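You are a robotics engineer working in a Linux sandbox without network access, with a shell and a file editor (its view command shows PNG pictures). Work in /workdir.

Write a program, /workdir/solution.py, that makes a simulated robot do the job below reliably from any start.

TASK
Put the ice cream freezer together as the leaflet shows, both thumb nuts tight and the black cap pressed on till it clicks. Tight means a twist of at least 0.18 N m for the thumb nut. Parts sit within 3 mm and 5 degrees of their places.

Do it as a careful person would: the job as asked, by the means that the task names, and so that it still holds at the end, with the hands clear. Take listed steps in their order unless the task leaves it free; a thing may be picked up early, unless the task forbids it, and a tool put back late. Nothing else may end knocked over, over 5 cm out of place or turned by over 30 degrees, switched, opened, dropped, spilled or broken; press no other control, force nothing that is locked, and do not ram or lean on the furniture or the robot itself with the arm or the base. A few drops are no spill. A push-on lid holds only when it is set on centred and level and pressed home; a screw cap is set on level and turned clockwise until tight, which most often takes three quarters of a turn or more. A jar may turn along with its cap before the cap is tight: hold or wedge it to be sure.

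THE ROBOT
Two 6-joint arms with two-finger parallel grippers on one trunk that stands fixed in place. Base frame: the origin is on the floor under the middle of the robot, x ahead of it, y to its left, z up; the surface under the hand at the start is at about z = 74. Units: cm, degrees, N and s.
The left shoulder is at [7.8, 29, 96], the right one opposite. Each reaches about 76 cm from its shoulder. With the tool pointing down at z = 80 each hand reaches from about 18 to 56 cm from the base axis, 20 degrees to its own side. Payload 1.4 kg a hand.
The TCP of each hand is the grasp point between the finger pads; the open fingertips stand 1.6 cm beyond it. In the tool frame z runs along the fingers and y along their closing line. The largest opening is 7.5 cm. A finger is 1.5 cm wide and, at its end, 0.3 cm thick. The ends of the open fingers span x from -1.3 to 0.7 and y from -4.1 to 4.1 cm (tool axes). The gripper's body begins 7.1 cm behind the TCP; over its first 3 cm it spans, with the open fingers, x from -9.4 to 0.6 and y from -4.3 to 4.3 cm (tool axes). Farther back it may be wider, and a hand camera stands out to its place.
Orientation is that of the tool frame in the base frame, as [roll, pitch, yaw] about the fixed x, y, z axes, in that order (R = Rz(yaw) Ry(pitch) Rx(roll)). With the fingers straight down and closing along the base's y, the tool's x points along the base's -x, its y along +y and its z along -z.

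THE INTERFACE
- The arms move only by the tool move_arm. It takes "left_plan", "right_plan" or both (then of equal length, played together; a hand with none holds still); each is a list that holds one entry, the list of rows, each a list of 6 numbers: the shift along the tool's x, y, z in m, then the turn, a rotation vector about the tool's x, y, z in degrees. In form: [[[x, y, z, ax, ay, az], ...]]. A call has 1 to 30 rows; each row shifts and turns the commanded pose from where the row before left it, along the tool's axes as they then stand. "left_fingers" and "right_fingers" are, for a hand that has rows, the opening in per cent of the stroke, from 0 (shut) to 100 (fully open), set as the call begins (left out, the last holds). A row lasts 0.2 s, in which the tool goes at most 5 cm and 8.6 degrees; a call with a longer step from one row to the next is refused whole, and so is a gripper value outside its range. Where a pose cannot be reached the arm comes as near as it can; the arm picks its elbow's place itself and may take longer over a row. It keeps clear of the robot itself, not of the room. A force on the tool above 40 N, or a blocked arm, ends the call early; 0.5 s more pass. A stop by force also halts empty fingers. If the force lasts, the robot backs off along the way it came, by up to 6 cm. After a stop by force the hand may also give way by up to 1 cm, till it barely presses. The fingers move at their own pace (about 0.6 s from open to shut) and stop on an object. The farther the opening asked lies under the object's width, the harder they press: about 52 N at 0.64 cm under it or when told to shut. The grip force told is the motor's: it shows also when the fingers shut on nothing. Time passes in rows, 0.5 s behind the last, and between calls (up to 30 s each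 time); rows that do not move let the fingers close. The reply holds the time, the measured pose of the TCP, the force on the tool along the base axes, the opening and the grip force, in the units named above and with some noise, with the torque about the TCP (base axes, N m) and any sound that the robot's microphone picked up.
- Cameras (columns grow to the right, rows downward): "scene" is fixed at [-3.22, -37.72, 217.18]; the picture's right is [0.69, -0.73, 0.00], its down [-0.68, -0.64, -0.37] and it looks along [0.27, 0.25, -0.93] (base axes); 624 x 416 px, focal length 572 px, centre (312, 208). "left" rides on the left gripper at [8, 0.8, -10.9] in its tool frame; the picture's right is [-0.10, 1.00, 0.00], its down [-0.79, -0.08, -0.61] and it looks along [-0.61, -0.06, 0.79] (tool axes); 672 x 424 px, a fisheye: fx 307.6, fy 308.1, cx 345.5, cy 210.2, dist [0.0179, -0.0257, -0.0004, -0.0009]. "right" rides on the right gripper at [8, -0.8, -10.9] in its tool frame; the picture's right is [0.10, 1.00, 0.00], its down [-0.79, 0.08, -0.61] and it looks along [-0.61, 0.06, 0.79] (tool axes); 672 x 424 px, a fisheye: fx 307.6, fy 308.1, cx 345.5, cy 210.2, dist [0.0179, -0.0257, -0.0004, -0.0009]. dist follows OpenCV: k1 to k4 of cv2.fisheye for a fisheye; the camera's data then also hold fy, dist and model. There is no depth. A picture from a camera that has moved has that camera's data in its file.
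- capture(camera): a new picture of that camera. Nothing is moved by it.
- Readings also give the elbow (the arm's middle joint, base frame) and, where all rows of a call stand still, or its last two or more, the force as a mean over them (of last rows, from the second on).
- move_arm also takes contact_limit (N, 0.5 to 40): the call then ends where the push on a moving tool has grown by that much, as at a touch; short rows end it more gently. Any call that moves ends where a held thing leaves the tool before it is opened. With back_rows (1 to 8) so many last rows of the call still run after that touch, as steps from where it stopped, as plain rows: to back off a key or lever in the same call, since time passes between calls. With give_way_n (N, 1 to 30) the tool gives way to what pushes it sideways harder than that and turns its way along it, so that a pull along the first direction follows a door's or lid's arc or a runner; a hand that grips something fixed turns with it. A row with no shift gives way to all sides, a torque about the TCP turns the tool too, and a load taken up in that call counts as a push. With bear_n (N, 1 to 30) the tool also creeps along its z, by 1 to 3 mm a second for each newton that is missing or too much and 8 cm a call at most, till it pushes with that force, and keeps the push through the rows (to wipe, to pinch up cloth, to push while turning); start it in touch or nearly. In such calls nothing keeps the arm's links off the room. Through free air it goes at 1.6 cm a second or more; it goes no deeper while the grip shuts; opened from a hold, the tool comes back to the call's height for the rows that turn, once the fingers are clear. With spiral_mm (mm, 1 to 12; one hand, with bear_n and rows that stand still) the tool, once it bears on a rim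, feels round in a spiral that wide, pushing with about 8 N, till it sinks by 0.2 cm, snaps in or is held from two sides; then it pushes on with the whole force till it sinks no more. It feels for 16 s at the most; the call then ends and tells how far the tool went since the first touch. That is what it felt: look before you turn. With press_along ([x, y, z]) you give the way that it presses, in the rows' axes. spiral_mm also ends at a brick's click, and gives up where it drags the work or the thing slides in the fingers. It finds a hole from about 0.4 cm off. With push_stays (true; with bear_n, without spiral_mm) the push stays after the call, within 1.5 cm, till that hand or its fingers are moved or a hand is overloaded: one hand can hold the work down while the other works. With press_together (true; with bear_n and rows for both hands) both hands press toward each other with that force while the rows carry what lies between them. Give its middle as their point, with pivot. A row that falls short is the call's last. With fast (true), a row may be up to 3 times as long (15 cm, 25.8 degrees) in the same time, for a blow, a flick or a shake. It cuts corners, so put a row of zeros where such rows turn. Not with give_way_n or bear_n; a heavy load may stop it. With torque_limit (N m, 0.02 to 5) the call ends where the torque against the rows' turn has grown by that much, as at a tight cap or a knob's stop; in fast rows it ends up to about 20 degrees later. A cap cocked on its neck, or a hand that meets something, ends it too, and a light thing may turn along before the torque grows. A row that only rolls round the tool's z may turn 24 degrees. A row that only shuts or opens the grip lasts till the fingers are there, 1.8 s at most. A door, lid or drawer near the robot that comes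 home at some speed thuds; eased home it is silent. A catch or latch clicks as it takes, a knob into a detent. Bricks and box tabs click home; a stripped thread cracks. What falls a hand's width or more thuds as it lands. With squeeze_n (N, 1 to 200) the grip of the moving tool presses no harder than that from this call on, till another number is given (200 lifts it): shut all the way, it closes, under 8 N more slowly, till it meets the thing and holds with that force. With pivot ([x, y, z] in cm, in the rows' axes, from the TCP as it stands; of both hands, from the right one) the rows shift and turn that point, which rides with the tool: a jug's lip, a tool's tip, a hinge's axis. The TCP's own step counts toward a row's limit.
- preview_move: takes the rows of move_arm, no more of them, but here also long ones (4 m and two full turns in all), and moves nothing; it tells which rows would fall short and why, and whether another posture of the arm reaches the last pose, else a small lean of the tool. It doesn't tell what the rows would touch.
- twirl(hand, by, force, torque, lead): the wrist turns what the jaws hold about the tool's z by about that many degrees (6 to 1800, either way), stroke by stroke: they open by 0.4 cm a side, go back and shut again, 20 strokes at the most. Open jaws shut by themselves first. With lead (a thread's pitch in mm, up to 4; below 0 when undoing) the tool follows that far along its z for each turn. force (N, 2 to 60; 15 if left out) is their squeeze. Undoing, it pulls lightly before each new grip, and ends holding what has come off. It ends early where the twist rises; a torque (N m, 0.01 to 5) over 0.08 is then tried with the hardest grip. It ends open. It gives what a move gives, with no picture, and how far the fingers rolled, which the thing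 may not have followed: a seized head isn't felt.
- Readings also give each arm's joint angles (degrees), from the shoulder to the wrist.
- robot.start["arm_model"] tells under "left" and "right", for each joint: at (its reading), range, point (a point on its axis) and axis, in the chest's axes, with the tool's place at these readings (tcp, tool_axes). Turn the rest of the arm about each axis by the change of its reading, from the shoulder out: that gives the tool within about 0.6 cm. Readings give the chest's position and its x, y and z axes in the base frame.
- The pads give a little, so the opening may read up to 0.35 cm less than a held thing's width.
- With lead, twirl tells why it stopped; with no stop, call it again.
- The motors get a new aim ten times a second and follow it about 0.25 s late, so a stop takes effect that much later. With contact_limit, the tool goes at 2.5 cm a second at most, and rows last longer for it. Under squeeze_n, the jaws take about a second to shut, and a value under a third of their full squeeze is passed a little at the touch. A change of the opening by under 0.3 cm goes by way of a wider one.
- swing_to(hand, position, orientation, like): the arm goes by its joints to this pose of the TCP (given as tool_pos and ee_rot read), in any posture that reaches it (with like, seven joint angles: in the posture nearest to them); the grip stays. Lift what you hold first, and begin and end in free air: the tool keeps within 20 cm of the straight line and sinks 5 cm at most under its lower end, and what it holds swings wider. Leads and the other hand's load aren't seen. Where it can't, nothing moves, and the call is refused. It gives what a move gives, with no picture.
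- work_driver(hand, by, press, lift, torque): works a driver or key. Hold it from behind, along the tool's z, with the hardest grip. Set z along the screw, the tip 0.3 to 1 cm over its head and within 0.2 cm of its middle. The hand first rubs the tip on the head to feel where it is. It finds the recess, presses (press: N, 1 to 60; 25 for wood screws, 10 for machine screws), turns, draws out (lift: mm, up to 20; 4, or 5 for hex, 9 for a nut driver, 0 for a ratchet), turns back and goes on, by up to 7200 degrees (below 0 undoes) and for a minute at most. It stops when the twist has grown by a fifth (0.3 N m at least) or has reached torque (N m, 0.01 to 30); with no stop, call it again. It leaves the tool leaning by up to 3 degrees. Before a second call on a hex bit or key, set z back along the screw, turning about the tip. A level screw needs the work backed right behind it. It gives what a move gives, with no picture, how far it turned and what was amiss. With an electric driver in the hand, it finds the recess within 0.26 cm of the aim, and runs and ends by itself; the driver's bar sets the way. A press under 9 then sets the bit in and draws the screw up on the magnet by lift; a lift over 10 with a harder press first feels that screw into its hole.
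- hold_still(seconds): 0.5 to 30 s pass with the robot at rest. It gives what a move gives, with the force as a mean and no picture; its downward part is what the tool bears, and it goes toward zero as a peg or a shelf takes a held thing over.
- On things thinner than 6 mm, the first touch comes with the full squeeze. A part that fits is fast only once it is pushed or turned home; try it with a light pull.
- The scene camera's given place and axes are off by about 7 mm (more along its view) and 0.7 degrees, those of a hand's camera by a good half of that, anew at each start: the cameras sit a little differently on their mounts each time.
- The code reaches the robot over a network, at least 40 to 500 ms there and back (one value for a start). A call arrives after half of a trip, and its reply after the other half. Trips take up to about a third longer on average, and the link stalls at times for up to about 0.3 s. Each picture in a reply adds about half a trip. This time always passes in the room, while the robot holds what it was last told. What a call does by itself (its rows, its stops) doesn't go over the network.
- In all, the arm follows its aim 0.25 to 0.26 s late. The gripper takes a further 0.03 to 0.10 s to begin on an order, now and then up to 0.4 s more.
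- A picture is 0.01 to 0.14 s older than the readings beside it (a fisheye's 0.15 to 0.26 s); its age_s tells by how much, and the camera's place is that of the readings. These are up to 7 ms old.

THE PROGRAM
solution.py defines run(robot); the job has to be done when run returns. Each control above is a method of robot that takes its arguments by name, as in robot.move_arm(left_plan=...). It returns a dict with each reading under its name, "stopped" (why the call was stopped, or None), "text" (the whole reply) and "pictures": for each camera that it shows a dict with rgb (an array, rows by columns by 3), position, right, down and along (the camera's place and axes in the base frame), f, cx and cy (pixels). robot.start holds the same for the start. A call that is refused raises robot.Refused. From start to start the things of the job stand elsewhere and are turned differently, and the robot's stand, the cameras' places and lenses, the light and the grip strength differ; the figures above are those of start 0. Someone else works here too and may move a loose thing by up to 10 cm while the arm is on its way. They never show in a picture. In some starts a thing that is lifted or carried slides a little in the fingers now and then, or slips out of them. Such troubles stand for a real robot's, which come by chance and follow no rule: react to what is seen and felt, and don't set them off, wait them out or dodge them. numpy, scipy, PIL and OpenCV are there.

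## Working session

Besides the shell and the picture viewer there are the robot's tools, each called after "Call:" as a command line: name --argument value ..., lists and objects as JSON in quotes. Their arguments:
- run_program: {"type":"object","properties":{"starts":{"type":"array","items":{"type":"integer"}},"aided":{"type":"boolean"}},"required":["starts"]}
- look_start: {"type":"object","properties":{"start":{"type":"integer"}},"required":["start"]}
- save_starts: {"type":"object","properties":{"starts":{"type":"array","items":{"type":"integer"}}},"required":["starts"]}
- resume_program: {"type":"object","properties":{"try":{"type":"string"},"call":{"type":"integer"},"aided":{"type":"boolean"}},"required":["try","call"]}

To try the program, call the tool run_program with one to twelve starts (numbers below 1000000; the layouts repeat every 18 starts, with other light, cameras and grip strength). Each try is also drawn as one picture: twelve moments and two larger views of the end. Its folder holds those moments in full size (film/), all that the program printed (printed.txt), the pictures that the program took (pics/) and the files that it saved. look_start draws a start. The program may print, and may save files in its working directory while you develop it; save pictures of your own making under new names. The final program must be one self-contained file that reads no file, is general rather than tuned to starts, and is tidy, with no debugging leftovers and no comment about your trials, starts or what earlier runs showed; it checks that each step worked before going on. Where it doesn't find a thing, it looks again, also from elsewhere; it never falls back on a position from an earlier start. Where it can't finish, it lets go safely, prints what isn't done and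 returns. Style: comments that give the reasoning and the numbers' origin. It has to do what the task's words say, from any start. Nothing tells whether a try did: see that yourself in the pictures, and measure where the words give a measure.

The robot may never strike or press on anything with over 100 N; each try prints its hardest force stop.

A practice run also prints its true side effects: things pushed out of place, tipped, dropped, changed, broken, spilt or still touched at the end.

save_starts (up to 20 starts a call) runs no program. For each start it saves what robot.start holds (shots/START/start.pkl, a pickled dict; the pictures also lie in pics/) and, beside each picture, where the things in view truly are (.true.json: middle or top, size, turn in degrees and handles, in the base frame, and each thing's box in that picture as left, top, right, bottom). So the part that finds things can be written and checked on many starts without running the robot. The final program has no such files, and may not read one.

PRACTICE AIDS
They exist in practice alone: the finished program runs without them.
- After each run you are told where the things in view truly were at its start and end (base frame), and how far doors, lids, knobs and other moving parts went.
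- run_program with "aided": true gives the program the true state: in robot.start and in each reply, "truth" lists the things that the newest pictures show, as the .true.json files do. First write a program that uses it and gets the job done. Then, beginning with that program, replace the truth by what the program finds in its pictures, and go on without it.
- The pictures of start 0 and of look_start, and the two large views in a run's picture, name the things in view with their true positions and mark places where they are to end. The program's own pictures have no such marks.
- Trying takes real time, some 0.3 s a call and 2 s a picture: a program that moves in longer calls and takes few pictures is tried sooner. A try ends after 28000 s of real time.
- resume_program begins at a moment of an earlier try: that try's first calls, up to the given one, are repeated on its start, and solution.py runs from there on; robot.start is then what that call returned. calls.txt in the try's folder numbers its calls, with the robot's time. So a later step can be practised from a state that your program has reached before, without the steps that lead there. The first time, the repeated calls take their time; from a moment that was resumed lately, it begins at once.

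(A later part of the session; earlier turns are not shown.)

View /workdir/v/sheet0.png

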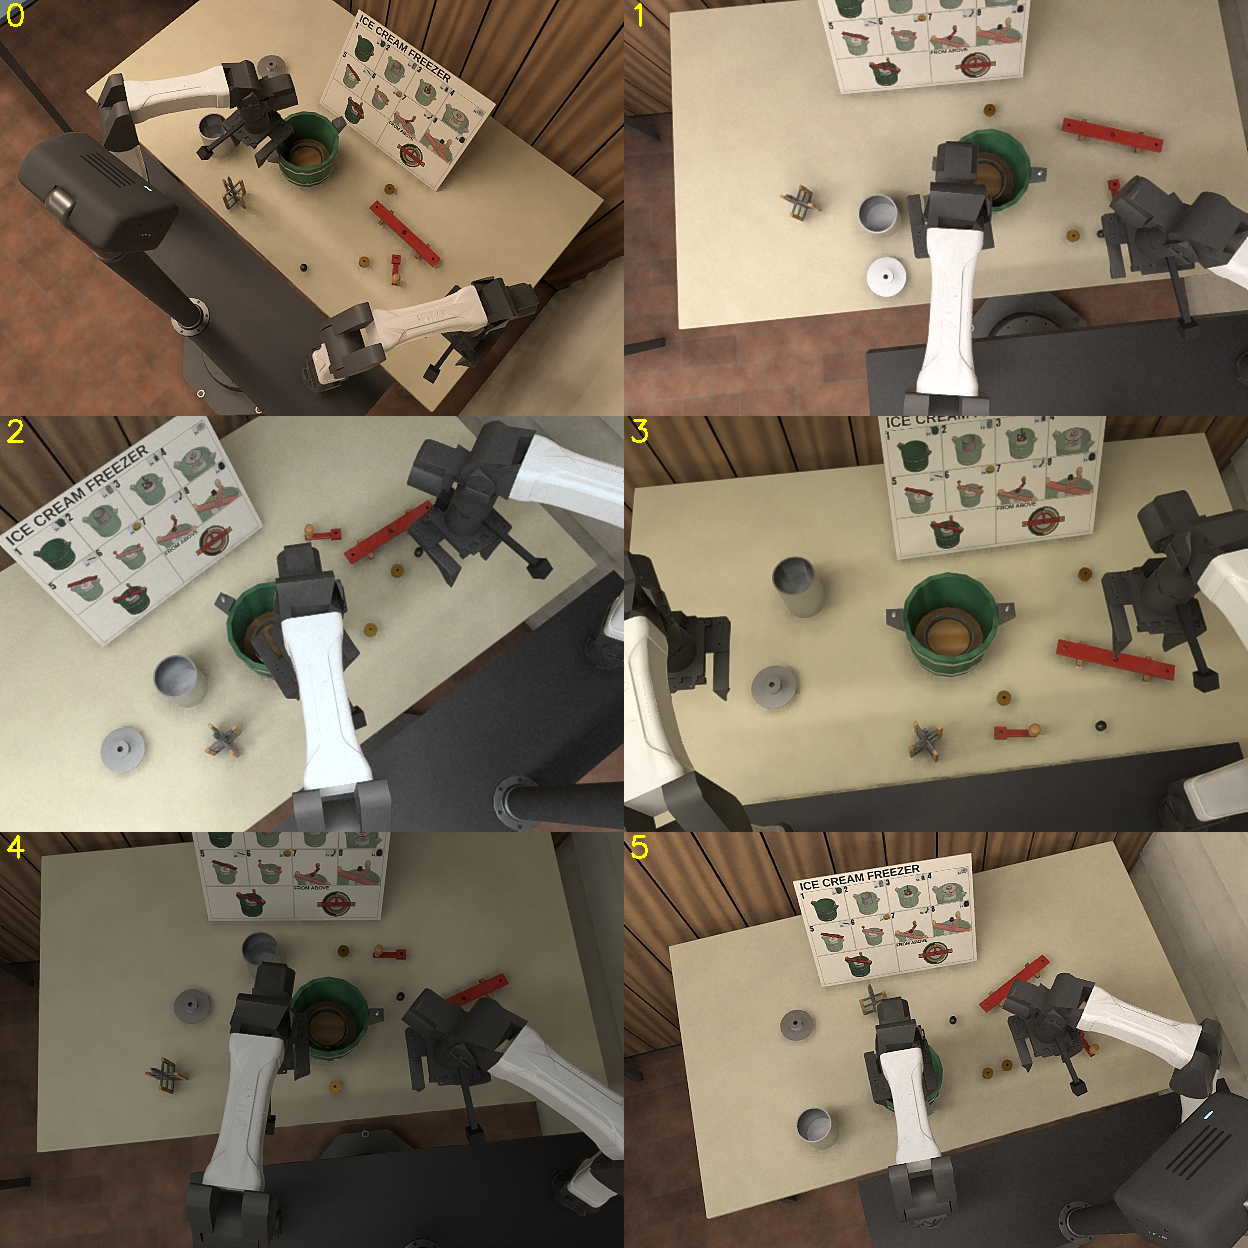

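View /workdir/v/sheet1.png

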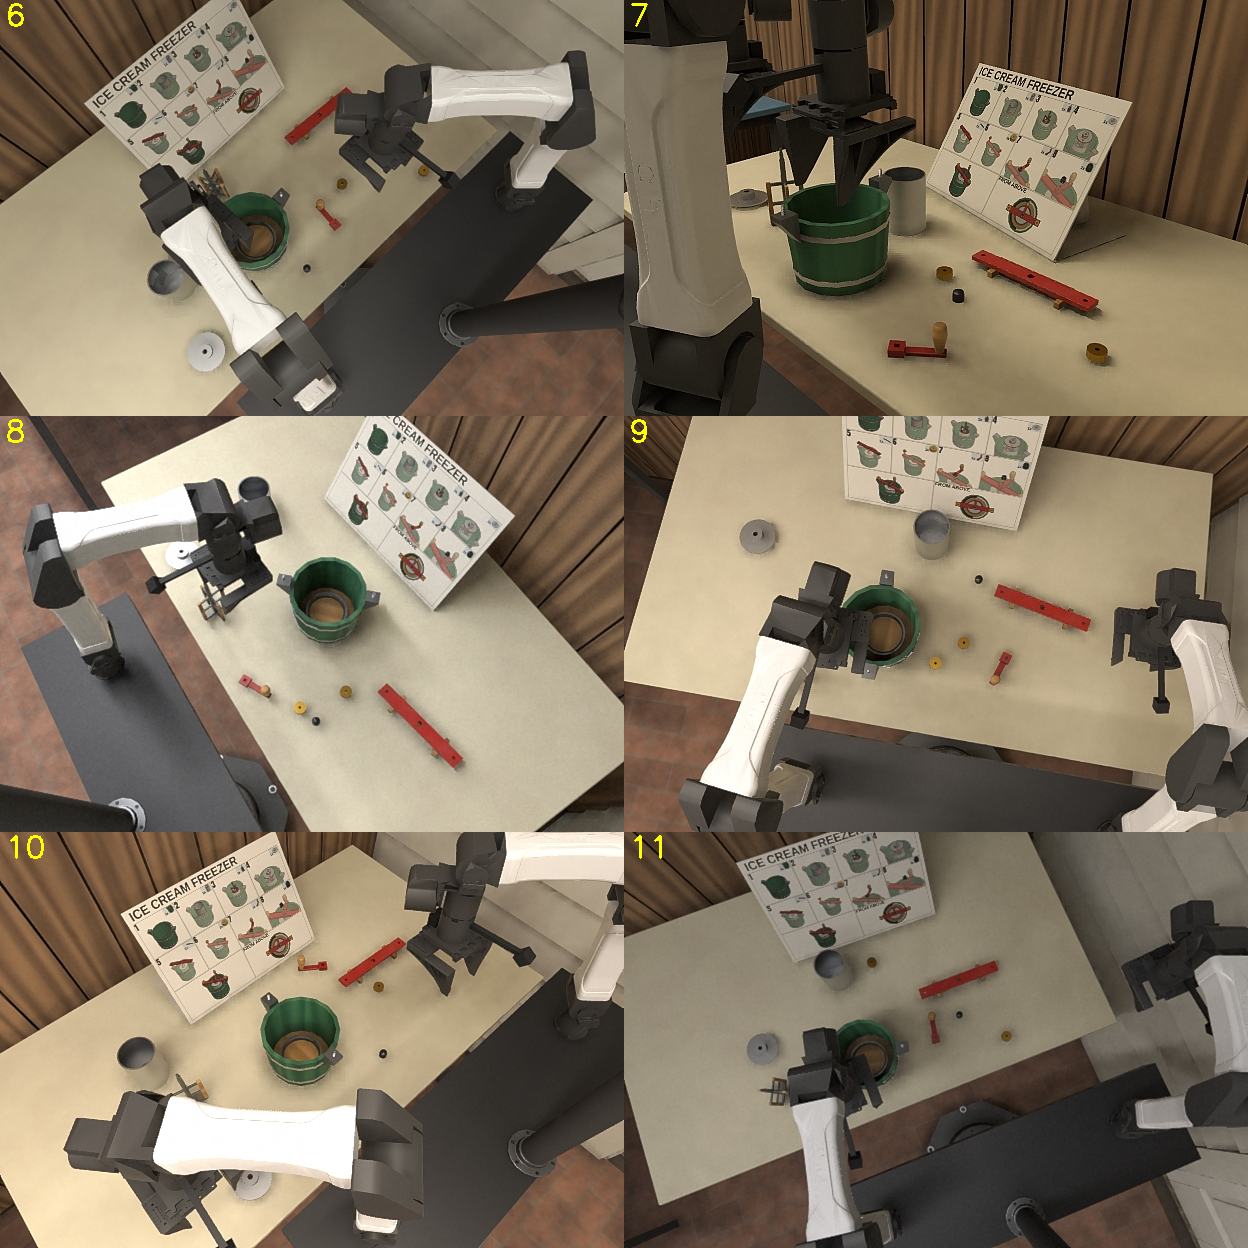

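View /workdir/v/sheet2.png

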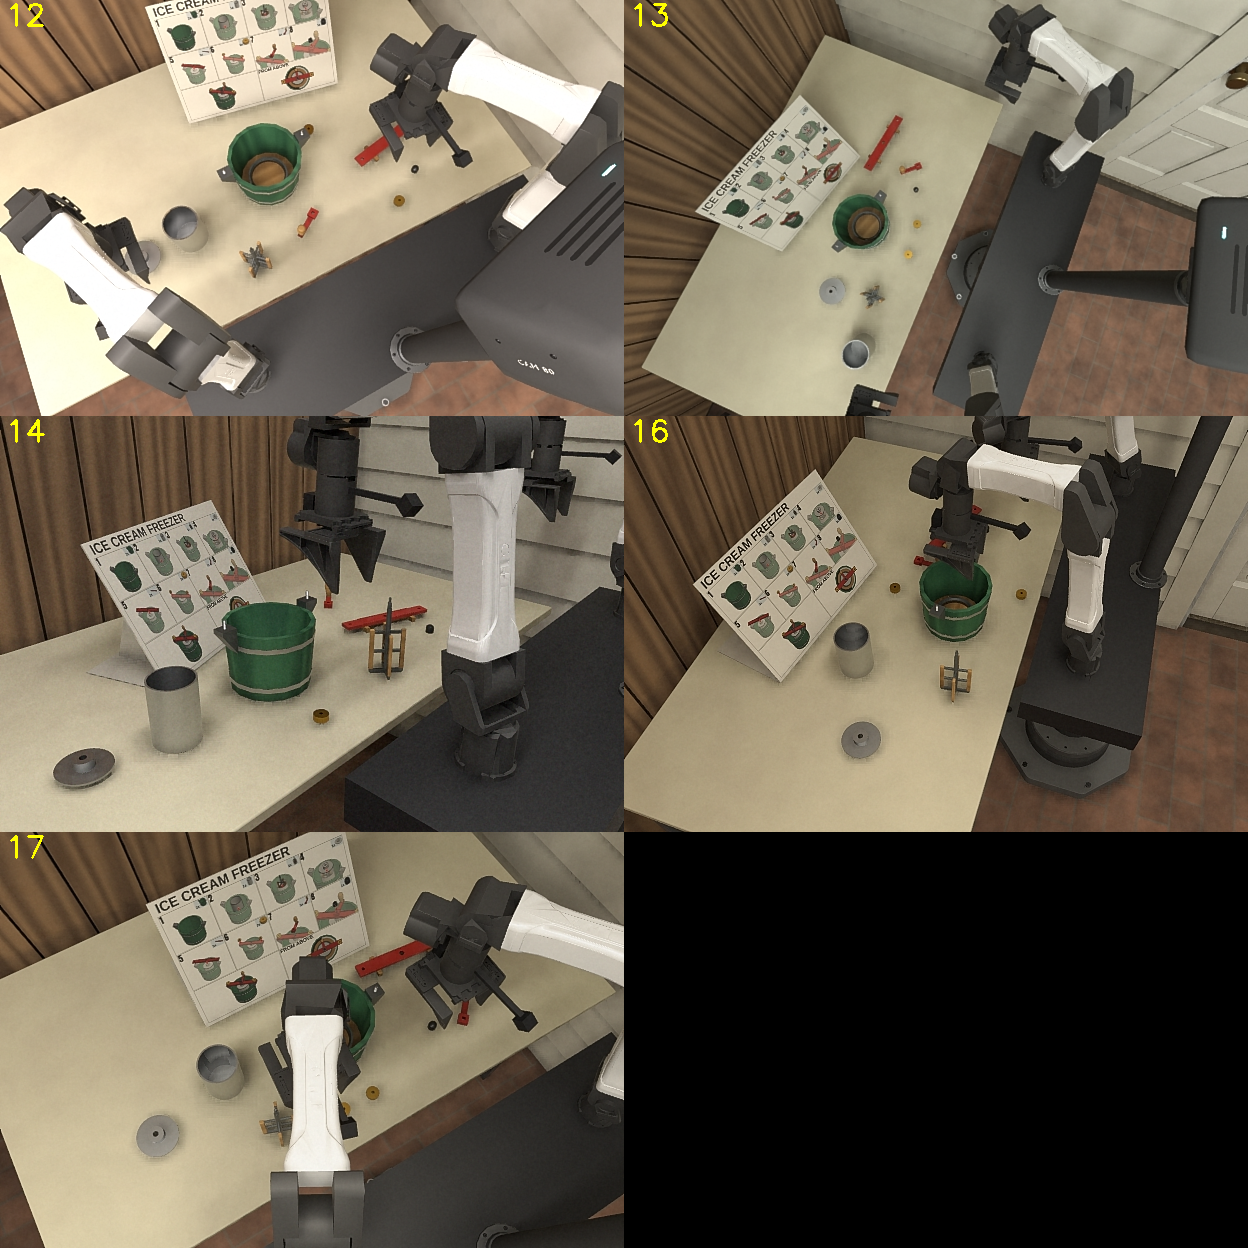

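```bash
cd /workdir; cat > crop.py <<'E'
import sys,cv2,pickle,numpy as np
def load(f):
    if ':' in f:
        s,c=f.split(':'); return pickle.load(open(f'shots/{s}/start.pkl','rb'))['pictures'][c]['rgb'][:,:,::-1].copy()
    return cv2.imread(f)
if __name__=='__main__':
    f,x0,y0,x1,y1,k,out=sys.argv[1:8]
    im=load(f)[int(y0):int(y1),int(x0):int(x1)]
    cv2.imwrite(out,cv2.resize(im,None,fx=float(k),fy=float(k),interpolation=cv2.INTER_CUBIC))
E
python3 crop.py 2:scene 0 0 270 240 5 v/a.png; python3 crop.py 7:scene 130 50 520 380 3.3 v/b.png;  python3 crop.py 14:scene 40 70 450 390 3.2 v/c.png
```

```text
(no output)
```

View /workdir/v/a.png

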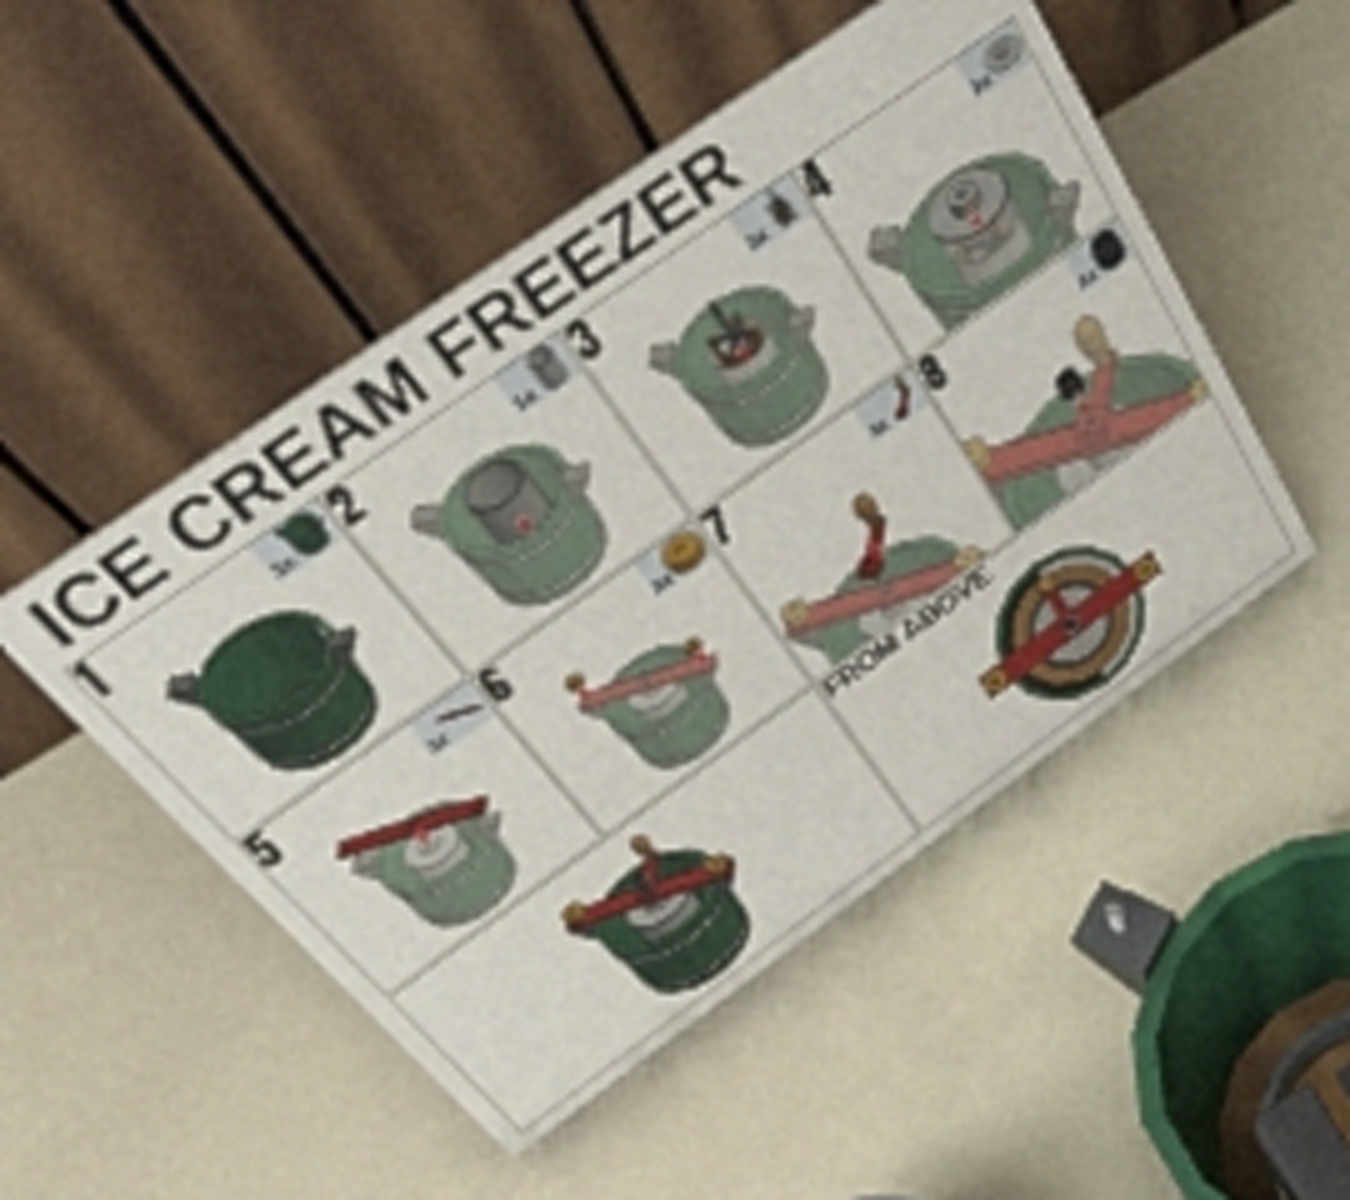

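View /workdir/v/b.png

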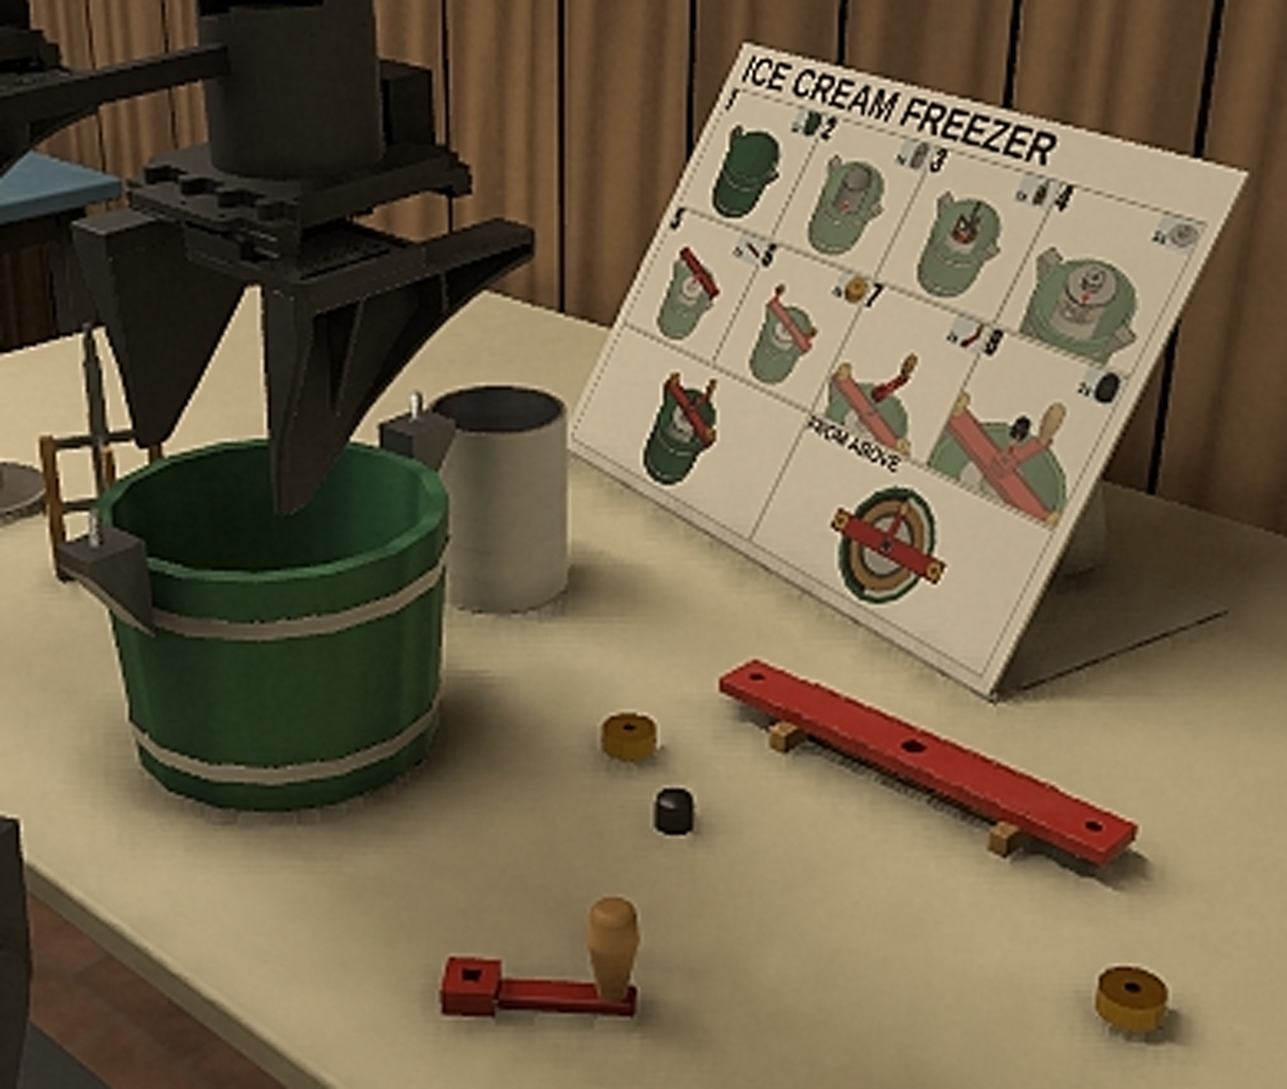

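View /workdir/v/c.png

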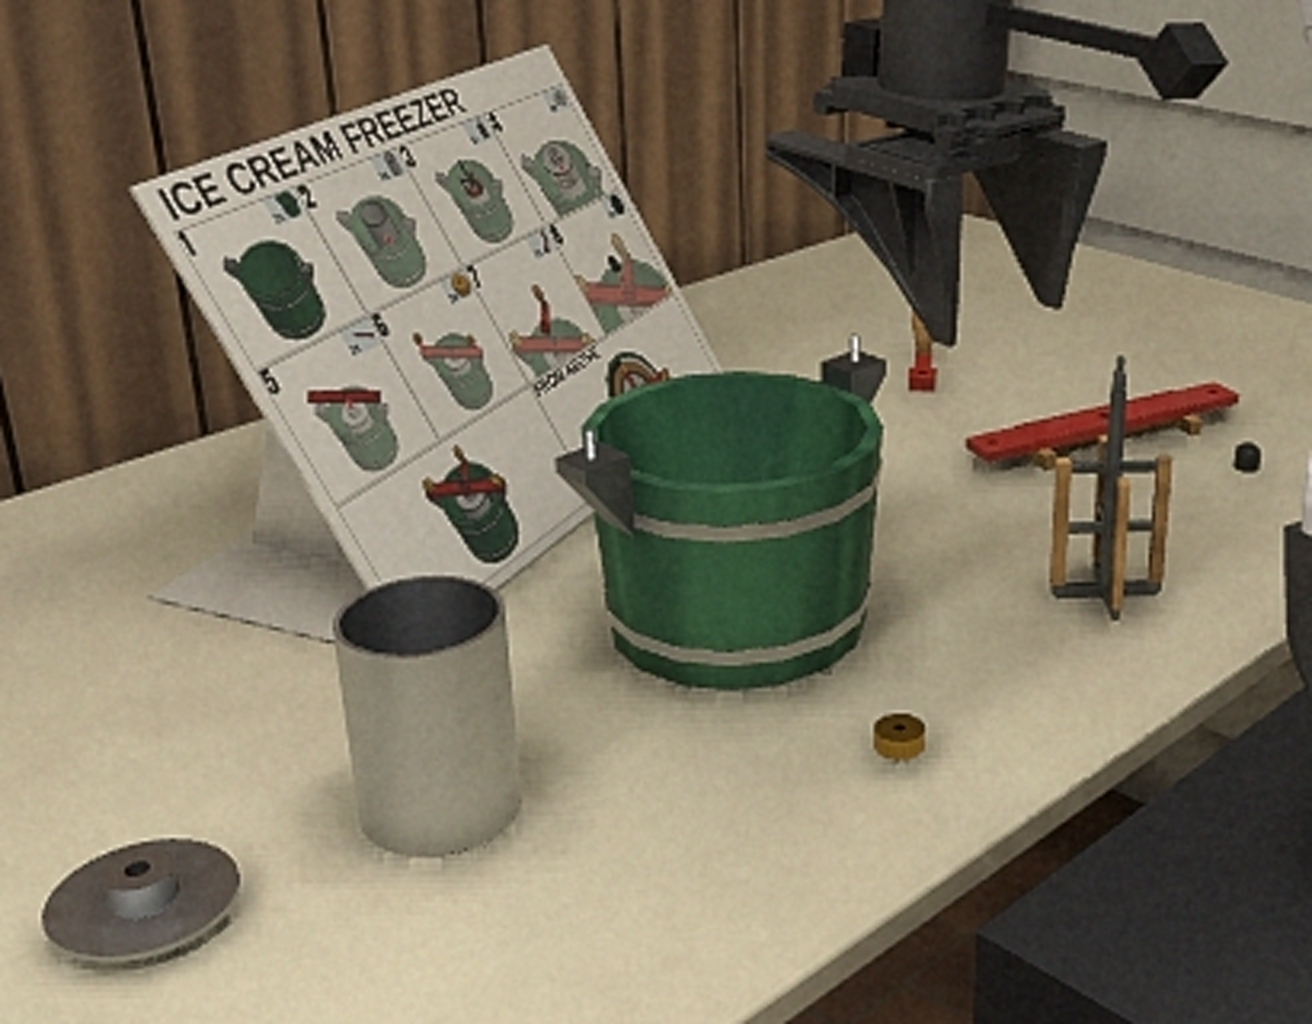

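```bash
cd /workdir; cat > solution.py <<'E'
import numpy as np, pickle, time, os, sys
from scipy.spatial.transform import Rotation as Rot
def Rm(rpy): return Rot.from_euler('xyz',rpy,degrees=True).as_matrix()
def down(yaw=0,tilt=0):
    # tilt>0: fingers lean toward tool's +x side (camera looks more straight down)
    return Rot.from_euler('z',yaw,degrees=True).as_matrix()@np.diag([-1.,1,-1])@Rot.from_euler('y',tilt,degrees=True).as_matrix()
LOG=[]
class Arm:
    def __init__(s,robot,h):
        s.r=robot;s.h=h;s.last=robot.start
        s.p=np.array(robot.start[h+'_tool_pos']);s.R=Rm(robot.start[h+'_ee_rot'])
    def go(s,p,R,step=3,**kw):
        p=np.array(p,float)
        rv=Rot.from_matrix(s.R.T@R).as_rotvec(degrees=True)
        n=int(max(1,np.ceil(np.linalg.norm(p-s.p)/step),np.ceil(np.linalg.norm(rv)/8)))
        rows=[];Rc=s.R.copy()
        for i in range(n):
            rows.append(list(Rc.T@(p-s.p)/n/100)+list(rv/n))
            Rc=Rc@Rot.from_rotvec(rv/n,degrees=True).as_matrix()
        rows+= [[0]*6]*2
        t=time.time()
        for i in range(0,len(rows),30):
            r=s.r.move_arm(**{s.h+'_plan':[rows[i:i+30]]},**kw)
        s.p=p;s.R=R;s.last=r
        m=np.array(r[s.h+'_tool_pos']);e=Rot.from_matrix(Rm(r[s.h+'_ee_rot'])@R.T).as_rotvec(degrees=True)
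        print(len(LOG),s.h,p.round(1),'err',(m-p).round(2),e.round(2),r['stopped'],r[s.h+'_contact_force'],r[s.h+'_joint angles'],list(r.get('pictures',{})),'t',r['time'],round(time.time()-t,1))
        LOG.append(r)
        return r
    def cap(s,c=None):
        t=time.time()
        r=s.r.capture(camera=c or s.h);LOG.append(r);print(len(LOG)-1,'cap',round(time.time()-t,1));return r
def run(robot):
    print(os.getcwd(),sys.version,os.cpu_count(),dir(robot))
    print(robot.start['truth'])
    T={}
    for t in robot.start['truth']: T.setdefault(t['name'],[]).append(np.array(t['centre']))
    L=Arm(robot,'left');R=Arm(robot,'right')
    r=L.go([35,14,104],down());print(r['text']);print({k:v for k,v in r.items() if k not in('pictures','text')})
    r=L.cap();print(r['text']);print({k:v for k,v in r.items() if k not in('pictures','text')})
    def look(A,tgt,dist,yaw,tilt):
        Rr=down(yaw,tilt)
        # aim the ray 20 degrees above the optical axis' finger side at the target
        a=np.array([-0.3,0,0.954])
        cam=np.array(tgt)-Rr@a*dist
        A.go(cam-Rr@np.array([8,0.8 if A.h=='left' else -0.8,-10.9]),Rr);A.cap()
    P=T['freezer pail'][0]
    look(L,[P[0],P[1],88],20,0,0)
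    look(L,[P[0],P[1],88],20,0,18)
    look(L,[P[0],P[1],88],20,60,0)
    look(L,[P[0],P[1],88],22,-60,-20)
    L.go([50,14,104],down(0,-45));L.cap()
    L.go([56,8,100],down(0,-60));L.cap()
    L.go([40,30,104],down());L.cap()
    P=T['cream canister'][0]
    look(L,[P[0],P[1],85],18,0,10)
    P=T['canister lid'][0]
    L.go([P[0]-8,P[1],100],down())
    look(L,[P[0],P[1],75],16,0,-15)
    L.go([P[0]-8,P[1],100],down())
    P=T['dasher'][0]
    L.go([P[0]+3,P[1],100],down())
    look(L,[P[0],P[1],89],16,0,10)
    L.go([35,40,104],down())
    L.cap('scene')
    P=T['bridge'][0]
    R.go([P[0],P[1],95],down())
    look(R,[P[0],P[1],76],20,0,0)
    P=T['crank'][0]
    look(R,[P[0],P[1],76],17,0,0)
    P=T['thumb nut'][1]
    look(R,[P[0],P[1],75],15,0,0)
    P=T['crank cap'][0]
    R.go([P[0]+5,P[1],90],down())
    look(R,[P[0],P[1],75],15,0,0)
    pickle.dump(LOG,open('log.pkl','wb'))
E
```

```text
(no output)
```

Call:
run_program --starts '[0]' --aided true

```text
start 0: the program ran to its end; ended at 54 s after 37 calls; force stops 0; side effects: none; picture: runs/003_start0/film.png
truly, at the start (base frame, cm): freezer pail middle [46.3, 11.6, 81.9], turned -19.0 degrees; cream canister middle [33.4, 32.9, 79.6], turned 140.0 degrees; dasher middle [24.9, 17.4, 81.9], turned -90.0 degrees; canister lid middle [61.6, 40.3, 75.2], turned -155.0 degrees; bridge middle [48.3, -21.7, 75.7], turned -93.0 degrees; crank middle [39.3, -26.4, 76.5], turned -144.0 degrees; thumb nut middle [55.3, -10.7, 74.7], turned -108.0 degrees; thumb nut middle [35.4, -19.1, 74.7], turned 13.0 degrees; crank cap middle [23.7, -8.7, 74.9], turned 112.0 degrees; bridge rest middle [48.3, -21.7, 74.6], turned -93.0 degrees
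truly, at the end (base frame, cm): freezer pail middle [46.3, 11.6, 81.9], turned -19.0 degrees; cream canister middle [33.4, 32.9, 79.6], turned 140.0 degrees; dasher middle [24.9, 17.2, 81.9], turned -90.0 degrees; canister lid middle [61.6, 40.3, 75.2], turned -155.0 degrees; bridge middle [48.3, -21.7, 75.7], turned -93.0 degrees; crank middle [39.3, -26.4, 76.5], turned -144.0 degrees; thumb nut middle [55.3, -10.7, 74.7], turned -108.0 degrees; thumb nut middle [35.4, -19.1, 74.7], turned 13.0 degrees; crank cap middle [23.7, -8.7, 74.9], turned 112.0 degrees; bridge rest middle [48.3, -21.7, 74.6], turned -93.0 degrees
9  1.09 -0.72] [  0.25 -17.2   -0.84] None [2.2, 0.5, 0.0] [34.6, -16.0, 0.0, 125.4, 13.0, 119.7, 17.1] [] t 15.0 1.4
11 cap 1.4
12 left [ 56.   8. 100.] err [-8.83  1.08  2.02] [ -1.08 -17.94  -0.12] None [-0.7, 1.8, 0.8] [38.7, 2.3, 0.0, 126.4, -23.6, 127.1, 10.4] [] t 17.1 0.9
13 cap 1.0
14 left [ 40.  30. 104.] err [-9.44  0.86 -3.69] [  0.05 -18.3    0.3 ] None [-2.8, -0.5, -3.7] [-2.0, -12.9, 0.0, 110.3, 64.2, 89.5, -1.7] [] t 20.5 1.5
15 cap 3.0
16 left [37.  32.1 90.7] err [-4.91  0.89 -3.46] [ -0.3 -18.8   0. ] None [0.7, 0.2, 2.4] [-6.3, 4.6, 0.0, 124.1, 42.6, 88.7, -6.2] [] t 22.9 1.0
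17 cap 1.2
18 left [ 53.6  40.3 100. ] err [-8.71  0.96  0.87] [ -0.17 -18.4    0.17] None [-5.8, -3.2, -3.5] [-16.7, 23.4, 0.0, 69.2, 69.7, 84.7, -15.7] [] t 25.6 1.2
19 left [63.6 39.5 80. ] err [-3.49  1.01  5.26] [ -0.21 -17.5   -0.28] None [-6.8, -0.3, 0.1] [-12.2, 47.7, 0.0, 69.4, 31.1, 83.2, -10.5] [] t 28.3 1.5
20 cap 1.0
21 left [ 53.6  40.3 100. ] err [-8.65  0.95  0.33] [ -1.03 -17.9    0.22] None [2.0, 0.4, 0.0] [-16.9, 24.1, 0.0, 69.4, 69.6, 84.0, -15.7] [] t 31.3 1.3
22 left [ 27.9  17.4 100. ] err [-7.02  0.8  -6.8 ] [ -1.49 -18.5   -0.24] None [2.8, -1.4, 1.6] [39.5, -25.2, 0.0, 134.5, 55.3, 100.4, 37.8] [] t 34.8 1.9
23 left [28.8 16.6 92.7] err [-4.93  0.7  -5.98] [ -0.69 -19.     0.11] None [-1.0, -0.4, 2.1] [32.4, -5.3, 0.0, 135.1, 42.2, 94.2, 32.2] [] t 36.5 0.8
24 cap 1.2
25 left [ 35.  40. 104.] err [-9.16  0.99 -5.34] [ -0.27 -18.     0.15] None [-1.9, -2.0, -2.8] [-30.4, -16.0, 0.0, 116.2, 64.3, 80.8, -29.0] [] t 39.6 1.5
26 cap 0.7
27 right [ 48.3 -21.7  95. ] err [-0.5 -1.3  0.3] [ 0.4  -2.2  -0.09] None [-15.7, -3.7, -6.1] [8.6, 46.3, 0.0, 45.5, 86.0, 89.9, 8.7] [] t 43.0 1.7
28 right [ 50.3 -20.9  84.2] err [-0.85 -1.11  0.97] [ 0.3 -1.1 -0.2] None [-0.7, -1.2, 1.2] [9.4, 52.5, 0.0, 57.7, 68.7, 89.9, 9.6] [] t 44.9 0.9
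29 cap 1.2
30 right [ 42.2 -25.6  81.3] err [-1.16 -0.71 -0.32] [-0.1  0.8 -0.3] None [5.2, 1.6, -1.0] [5.3, 36.8, 0.0, 95.8, 48.2, 90.0, 5.6] [] t 47.1 0.9
31 cap 1.0
32 right [ 38.9 -18.3  78.4] err [-0.94 -1.2   0.17] [0.1 0.4 0.2] None [4.6, 0.1, -0.4] [16.0, 36.1, 0.0, 103.5, 40.8, 89.8, 15.9] [] t 49.1 0.8
33 cap 1.0
34 right [28.7 -8.7 90. ] err [-1.34 -1.29 -0.56] [-0.2  1.1  0.2] None [-0.2, 0.1, -3.1] [37.6, 15.7, 0.0, 106.7, 58.7, 89.5, 37.4] [] t 51.9 1.2
35 right [27.2 -7.9 78.4] err [-0.84 -0.66  0.57] [ 1.  -0.4  0.2] None [0.9, -1.1, 1.3] [40.6, 25.8, 0.0, 119.6, 33.7, 89.5, 40.5] [] t 53.8 1.2
36 cap 1.1
```

```bash
cd /workdir/runs/003_start0; ls . pics film; cat printed.txt | cut -c1-1500 | head -80; cat calls.txt | head -20
```

```text
.:
calls.txt
film
film.png
log.pkl
pics
printed.txt
solution.py

film:
00_0s.png
01_7s.png
02_15s.png
03_20s.png
04_26s.png
05_31s.png
06_31s.png
07_36s.png
08_40s.png
09_45s.png
10_52s.png
11_54s.png

pics:
000_left.json
000_left.png
000_right.json
000_right.png
000_scene.json
000_scene.png
002_left.json
002_left.png
004_left.json
004_left.png
006_left.json
006_left.png
009_left.json
009_left.png
011_left.json
011_left.png
014_left.json
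014_left.png
016_left.json
016_left.png
019_left.json
019_left.png
021_left.json
021_left.png
025_left.json
025_left.png
031_left.json
031_left.png
033_scene.json
033_scene.png
037_right.json
037_right.png
039_right.json
039_right.png
041_right.json
041_right.png
045_right.json
045_right.png
/workdir/runs/003_start0 3.13.15 (main, Aug  5 2026, 12:25:43) [GCC 15.3.0] 2 ['Refused', '__class__', '__delattr__', '__dict__', '__dir__', '__doc__', '__eq__', '__firstlineno__', '__format__', '__ge__', '__getattr__', '__getattribute__', '__getstate__', '__gt__', '__hash__', '__init__', '__init_subclass__', '__le__', '__lt__', '__module__', '__ne__', '__new__', '__reduce__', '__reduce_ex__', '__repr__', '__setattr__', '__sizeof__', '__static_attributes__', '__str__', '__subclasshook__', '__weakref__', '_answer', '_n', 'start']
[{'name': 'freezer pail', 'centre': [46.3, 11.6, 81.9], 'size': [22.6, 17.2, 15.9], 'yaw': -19.0, 'tilt': 0, 'foot_top_z': [74.0, 89.9]}, {'name': 'cream canister', 'centre': [33.4, 32.9, 79.6], 'size': [8.0, 8.0, 11.2], 'yaw': 140.0, 'tilt': 0, 'foot_top_z': [74.0, 85.2]}, {'name': 'dasher', 'centre': [24.9, 17.4, 81.9], 'size': [7.0, 7.0, 15.8], 'yaw': -90.0, 'tilt': 0, 'foot_top_z': [74.0, 89.8]}, {'name': 'canister lid', 'centre': [61.6, 40.3, 75.2], 'size': [8.5, 8.5, 2.4], 'yaw': -155.0, 'tilt': 0, 'foot_top_z': [74.0, 76.3]}, {'name': 'bridge', 'centre': [48.3, -21.7, 75.7], 'size': [22.6, 3.0, 0.9], 'yaw': -93.0, 'tilt': 0, 'foot_top_z': [75.2, 76.1]}, {'name': 'crank', 'centre': [39.3, -26.4, 76.5], 'size': [8.0, 2.2, 5.0], 'yaw': -144.0, 'tilt': 0, 'foot_top_z': [74.0, 79.0]}, {'name': 'thumb nut', 'centre': [55.3, -10.7, 74.7], 'size': [2.8, 2.8, 1.5], 'yaw': -108.0, 'tilt': 0, 'foot_top_z': [74.0, 75.5]}, {'name': 'thumb nut', 'centre': [35.4, -19.1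, 74.7], 'size': [2.8, 2.8, 1.5], 'yaw': 13.0, 'tilt': 0, 'foot_top_z': [74.0, 75.5]}, {'name': 'crank cap', 'centre': [23.7, -8.7, 74.9], 'size': [1.9, 1.9, 1.8], 'yaw': 112.0, 'tilt': 0, 'foot_top_z': [74.0, 75.8]}, {'name': 'bridge rest', 'centre': [48.3, -21.7, 74.6], 'size': [14.0, 5.0, 1.2], 'yaw': -93.0, 'tilt': 0, 'foot_top_z': [74.0, 75.2]}]
0 left [ 35.  14. 104.] err [-2.69  0.2  -1.73] [-0.4 -0.1 -0.1] None [-7.2, 3.1, -6.3] [27.1, 17.0, 0.0, 75.2, 87.5, 89.7, 27.0] [] t 1.0 0.6
time: 1.0
left_tool_pos: [32.31, 14.2, 102.27]
left_ee_rot: [-179.6, 0.1, 179.9]
left_contact_force: [-7.2, 3.1, -6.3]
left_ft_torque: [-0.04, -0.06, 0.05]
left_gripper_width: 7.5
left_gripper_force: 0.0
left_joint angles: [27.1, 17.0, 0.0, 75.2, 87.5, 89.7, 27.0]
left_elbow: [14.6, 25.6, 121.19]
left hand out of reach, approached as far as the arm can: row 2 (row 2: joint 4 at its end (1 is at the shoulder); short by 1.1 cm and 0.0 degrees)
right_tool_pos: [26.11, -46.16, 100.18]
right_ee_rot: [-179.1, -0.1, 179.9]
right_contact_force: [-0.5, 0.4, -1.4]
right_ft_torque: [-0.04, -0.01, -0.02]
right_gripper_width: 7.5
right_gripper_force: 0.0
right_joint angles: [-33.0, 4.4, 0.0, 95.0, 80.2, 90.8, -32.9]
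right_elbow: [9.39, -32.2, 122.29]
left joints allow a turn about the tool's z of: [150.0, -90.0]
chest position: [0.0, -0.01, 95.99]
chest axes: [[1.0, 0.0, 0.0], [0.0, 1.0, 0.0], [0.0, 0.0, 1.0]]
{'stopped': None, 'time': 1.0, 'left_tool_pos': [32.31, 14.2, 102.27], 'left_ee_rot': [-179.6, 0.1, 179.9], 'left_contact_force': [-7.2, 3.1, -6.3], 'left_ft_torque': [-0.04, -0.06, 0.05], 'left_gripper_width': 7.5, 'left_gripper_force': 0.0, 'left_joint angles': [27.1, 17.0, 0.0, 75.2, 87.5, 89.7, 27.0], 'left_elbow': [14.6, 25.6, 121.19], 'left hand out of reach, approached as far as the arm can': 'row 2 (row 2: joint 4 at its end (1 is at the shoulder); short by 1.1 cm and 0.0 degrees)', 'right_tool_pos': [26.11, -46.16, 100.18], 'right_ee_rot': [-179.1, -0.1, 179.9], 'right_contact_force': [-0.5, 0.4, -1.4], 'right_ft_torque': [-0.04, -0.01, -0.02], 'right_gripper_width': 7.5, 'right_gripper_force': 0.0, 'right_joint angles': [-33.0, 4.4, 0.0, 95.0, 80.2, 90.8, -32.9], 'right_elbow': [9.39, -32.2, 122.29], "left joints allow a turn about the tool's z of": [150.0, -90.0], 'chest position': [0.0, -0.01, 95.99], 'chest axes': [[1.0, 0.0, 0.0], [0.0, 1.0, 0.0], [0.0, 0.0, 1.0]], 'truth': [{'name': 'freezer pail', 'centre': [46.3, 11.6, 81.9], 'size': [22.6, 17.2, 15.9], 'yaw': -19.0, 'tilt': 0, 'foot_top_z': [74.0, 89.9]}, {'name': 'cream canister', 'centre': [33.4, 32.9, 79.6], 'size': [8.0, 8.0, 11.2], 'yaw': 140.0, 'tilt': 0, 'foot_top_z': [74.0, 85.2]}, {'name': 'dasher', 'centre': [24.9, 17.4, 81.9], 'size': [7.0, 7.0, 15.8], 'yaw': -90.0, 'tilt': 0, 'foot_top_z': [74.0, 89.8]}, {'name': 'canister lid', 'centre': [61.6, 40.3, 75.2], 'size': [8.5, 8.5, 2.4], 'yaw': -155.0
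1 cap 1.1
taken
{'stopped': None, 'taken': '', 'truth': [{'name': 'freezer pail', 'centre': [46.3, 11.6, 81.9], 'size': [22.6, 17.2, 15.9], 'yaw': -19.0, 'tilt': 0, 'foot_top_z': [74.0, 89.9]}, {'name': 'cream canister', 'centre': [33.4, 32.9, 79.6], 'size': [8.0, 8.0, 11.2], 'yaw': 140.0, 'tilt': 0, 'foot_top_z': [74.0, 85.2]}, {'name': 'dasher', 'centre': [24.9, 17.4, 81.9], 'size': [7.0, 7.0, 15.8], 'yaw': -90.0, 'tilt': 0, 'foot_top_z': [74.0, 89.8]}, {'name': 'canister lid', 'centre': [61.6, 40.3, 75.2], 'size': [8.5, 8.5, 2.4], 'yaw': -155.0, 'tilt': 0, 'foot_top_z': [74.0, 76.3]}, {'name': 'bridge', 'centre': [48.3, -21.7, 75.7], 'size': [22.6, 3.0, 0.9], 'yaw': -93.0, 'tilt': 0, 'foot_top_z': [75.2, 76.1]}, {'name': 'crank', 'centre': [39.3, -26.4, 76.5], 'size': [8.0, 2.2, 5.0], 'yaw': -144.0, 'tilt': 0, 'foot_top_z': [74.0, 79.0]}, {'name': 'thumb nut', 'centre': [55.3, -10.7, 74.7], 'size': [2.8, 2.8, 1.5], 'yaw': -108.0, 'tilt': 0, 'foot_top_z': [74.0, 75.5]}, {'name': 'thumb nut', 'centre': [35.4, -19.1, 74.7], 'size': [2.8, 2.8, 1.5], 'yaw': 13.0, 'tilt': 0, 'foot_top_z': [74.0, 75.5]}, {'name': 'crank cap', 'centre': [23.7, -8.7, 74.9], 'size': [1.9, 1.9, 1.8], 'yaw': 112.0, 'tilt': 0, 'foot_top_z': [74.0, 75.8]}, {'name': 'bridge rest', 'centre': [48.3, -21.7, 74.6], 'size': [14.0, 5.0, 1.2], 'yaw': -93.0, 'tilt': 0, 'foot_top_z': [74.0, 75.2]}]}
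2 left [48.3 10.8 96.2] err [-5.    0.78 -0.12] [-0.4 -0.4 -0. ] None [-0.2, -0.4, 1.0] [23.8, 45.2, 0.0, 45.8, 88.4, 89.8, 23.8] [] t 3.2 1.0
3 cap 1.0
4 left [50.7 10.8 95.2] err [-7.36  0.79  0.82] [ -0.5  -18.6    0.08] None [2.0, -1.1, 2.0] [23.7, 45.1, 0.0, 46.2, 87.9, 89.8, 23.7] [] t 4.3 0.5
5 cap 1.0
6 left [48.  12.9 96.2] err [-7.35  0.94 -0.68] [ -0.66 -17.65  -0.33] None [4.9, -1.6, 1.5] [20.9, 10.4, 0.0, 99.9, 52.9, 95.6, 79.8] [] t 7.3 1.2
7 cap 3.1
8 left [44.5 13.  98. ] err [-7.56  1.05 -1.81] [  0.04 -17.89   0.79] None [4.0, -2.4, 1.1] [30.3, -4.3, 0.0, 116.9, 34.7, 88.8, -31.3] [] t 11.8 1.9
9 cap 1.2
10 left [ 50.  14. 104.] err [-9.89  1.09 -0.72] [  0.25 -17.2   -0.84] None [2.2, 0.5, 0.0] [34.6, -16.0, 0.0, 125.4, 13.0, 119.7, 17.1] [] t 15.0 1.4
11 cap 1.4
12 left [ 56.   8. 100.] err [-8.83  1.08  2.02] [ -1.08 -17.94  -0.12] None [-0.7, 1.8, 0.8] [38.7, 2.3, 0.0, 126.4, -23.6, 127.1, 10.4] [] t 17.1 0.9
13 cap 1.0
14 left [ 40.  30. 104.] err [-9.44  0.86 -3.69] [  0.05 -18.3    0.3 ] None [-2.8, -0.5, -3.7] [-2.0, -12.9, 0.0, 110.3, 64.2, 89.5, -1.7] [] t 20.5 1.5
15 cap 3.0
16 left [37.  32.1 90.7] err [-4.91  0.89 -3.46] [ -0.3 -18.8   0. ] None [0.7, 0.2, 2.4] [-6.3, 4.6, 0.0, 124.1, 42.6, 88.7, -6.2] [] t 22.9 1.0
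17 cap 1.2
18 left [ 53.6  40.3 100. ] err [-8.71  0.96  0.87] [ -0.17 -18.4    0.17] None [-5.8, -3.2, -3.5] [-16.7, 23.4, 0.0, 69.2, 69.7, 84.7, -15.7] [] t 25.6 1.2
19 left [63.6 39.5 80. ] err [-3.49  1.01  5.26] [ -0.21 -17.5   -0.28] None [-6.8, -0.3, 0.1] [-12.2, 47.7, 0.0, 69.4, 31.1, 83.2, -10.5] [] t 28.3 1.5
20 cap 1.0
21 left [ 53.6  40.3 100. ] err [-8.65  0.95  0.33] [ -1.03 -17.9    0.22] None [2.0, 0.4, 0.0] [-16.9, 24.1, 0.0, 69.4, 69.6, 84.0, -15.7] [] t 31.3 1.3
22 left [ 27.9  17.4 100. ] err [-7.02  0.8  -6.8 ] [ -1.49 -18.5   -0.24] None [2.8, -1.4, 1.6] [39.5, -25.2, 0.0, 134.5, 55.3, 100.4, 37.8] [] t 34.8 1.9
23 left [28.8 16.6 92.7] err [-4.93  0.7  -5.98] [ -0.69 -19.     0.11] None [-1.0, -0.4, 2.1] [32.4, -5.3, 0.0, 135.1, 42.2, 94.2, 32.2] [] t 36.5 0.8
24 cap 1.2
25 left [ 35.  40. 104.] err [-9.16  0.99 -5.34] [ -0.27 -18.     0.15] None [-1.9, -2.0, -2.8] [-30.4, -16.0, 0.0, 116.2, 64.3, 80.8, -29.0] [] t 39.6 1.5
26 cap 0.7
27 right [ 48.3 -21.7  95. ] err [-0.5 -1.3  0.3] [ 0.4  -2.2  -0.09] None [-15.7, -3.7, -6.1] [8.6, 46.3, 0.0, 45.5, 86.0, 89.9, 8.7] [] t 43.0 1.7
28 right [ 50.3 -20.9  84.2] err [-0.85 -1.11  0.97] [ 0.3 -1.1 -0.2] None [-0.7, -1.2, 1.2] [9.4, 52.5, 0.0, 57.7, 68.7, 89.9, 9.6] [] t 44.9 0.9
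29 cap 1.2
30 right [ 42.2 -25.6  81.3] err [-1.16 -0.71 -0.32] [-0.1  0.8 -0.3] None [5.2, 1.6, -1.0] [5.3, 36.8, 0.0, 95.8, 48.2, 90.0, 5.6] [] t 47.1 0.9
31 cap 1.0
32 right [ 38.9 -18.3  78.4] err [-0.94 -1.2   0.17] [0.1 0.4 0.2] None [4.6, 0.1, -0.4] [16.0, 36.1, 0.0, 103.5, 40.8, 89.8, 15.9] [] t 49.1 0.8
33 cap 1.0
34 right [28.7 -8.7 90. ] err [-1.34 -1.29 -0.56] [-0.2  1.1  0.2] None [-0.2, 0.1, -3.1] [37.6, 15.7, 0.0, 106.7, 58.7, 89.5, 37.4] [] t 51.9 1.2
35 right [27.2 -7.9 78.4] err [-0.84 -0.66  0.57] [ 1.  -0.4  0.2] None [0.9, -1.1, 1.3] [40.6, 25.8, 0.0, 119.6, 33.7, 89.5, 40.5] [] t 53.8 1.2
36 cap 1.1
1 1.0 s move_arm
2 1.2 s capture
3 3.2 s move_arm
4 3.4 s capture
5 4.3 s move_arm
6 4.5 s capture
7 7.3 s move_arm
8 7.5 s capture
9 11.8 s move_arm
10 12.0 s capture
11 15.0 s move_arm
12 15.2 s capture
13 17.1 s move_arm
14 17.3 s capture
15 20.5 s move_arm
16 20.7 s capture
17 22.9 s move_arm
18 23.0 s capture
19 25.6 s move_arm
20 28.3 s move_arm
```

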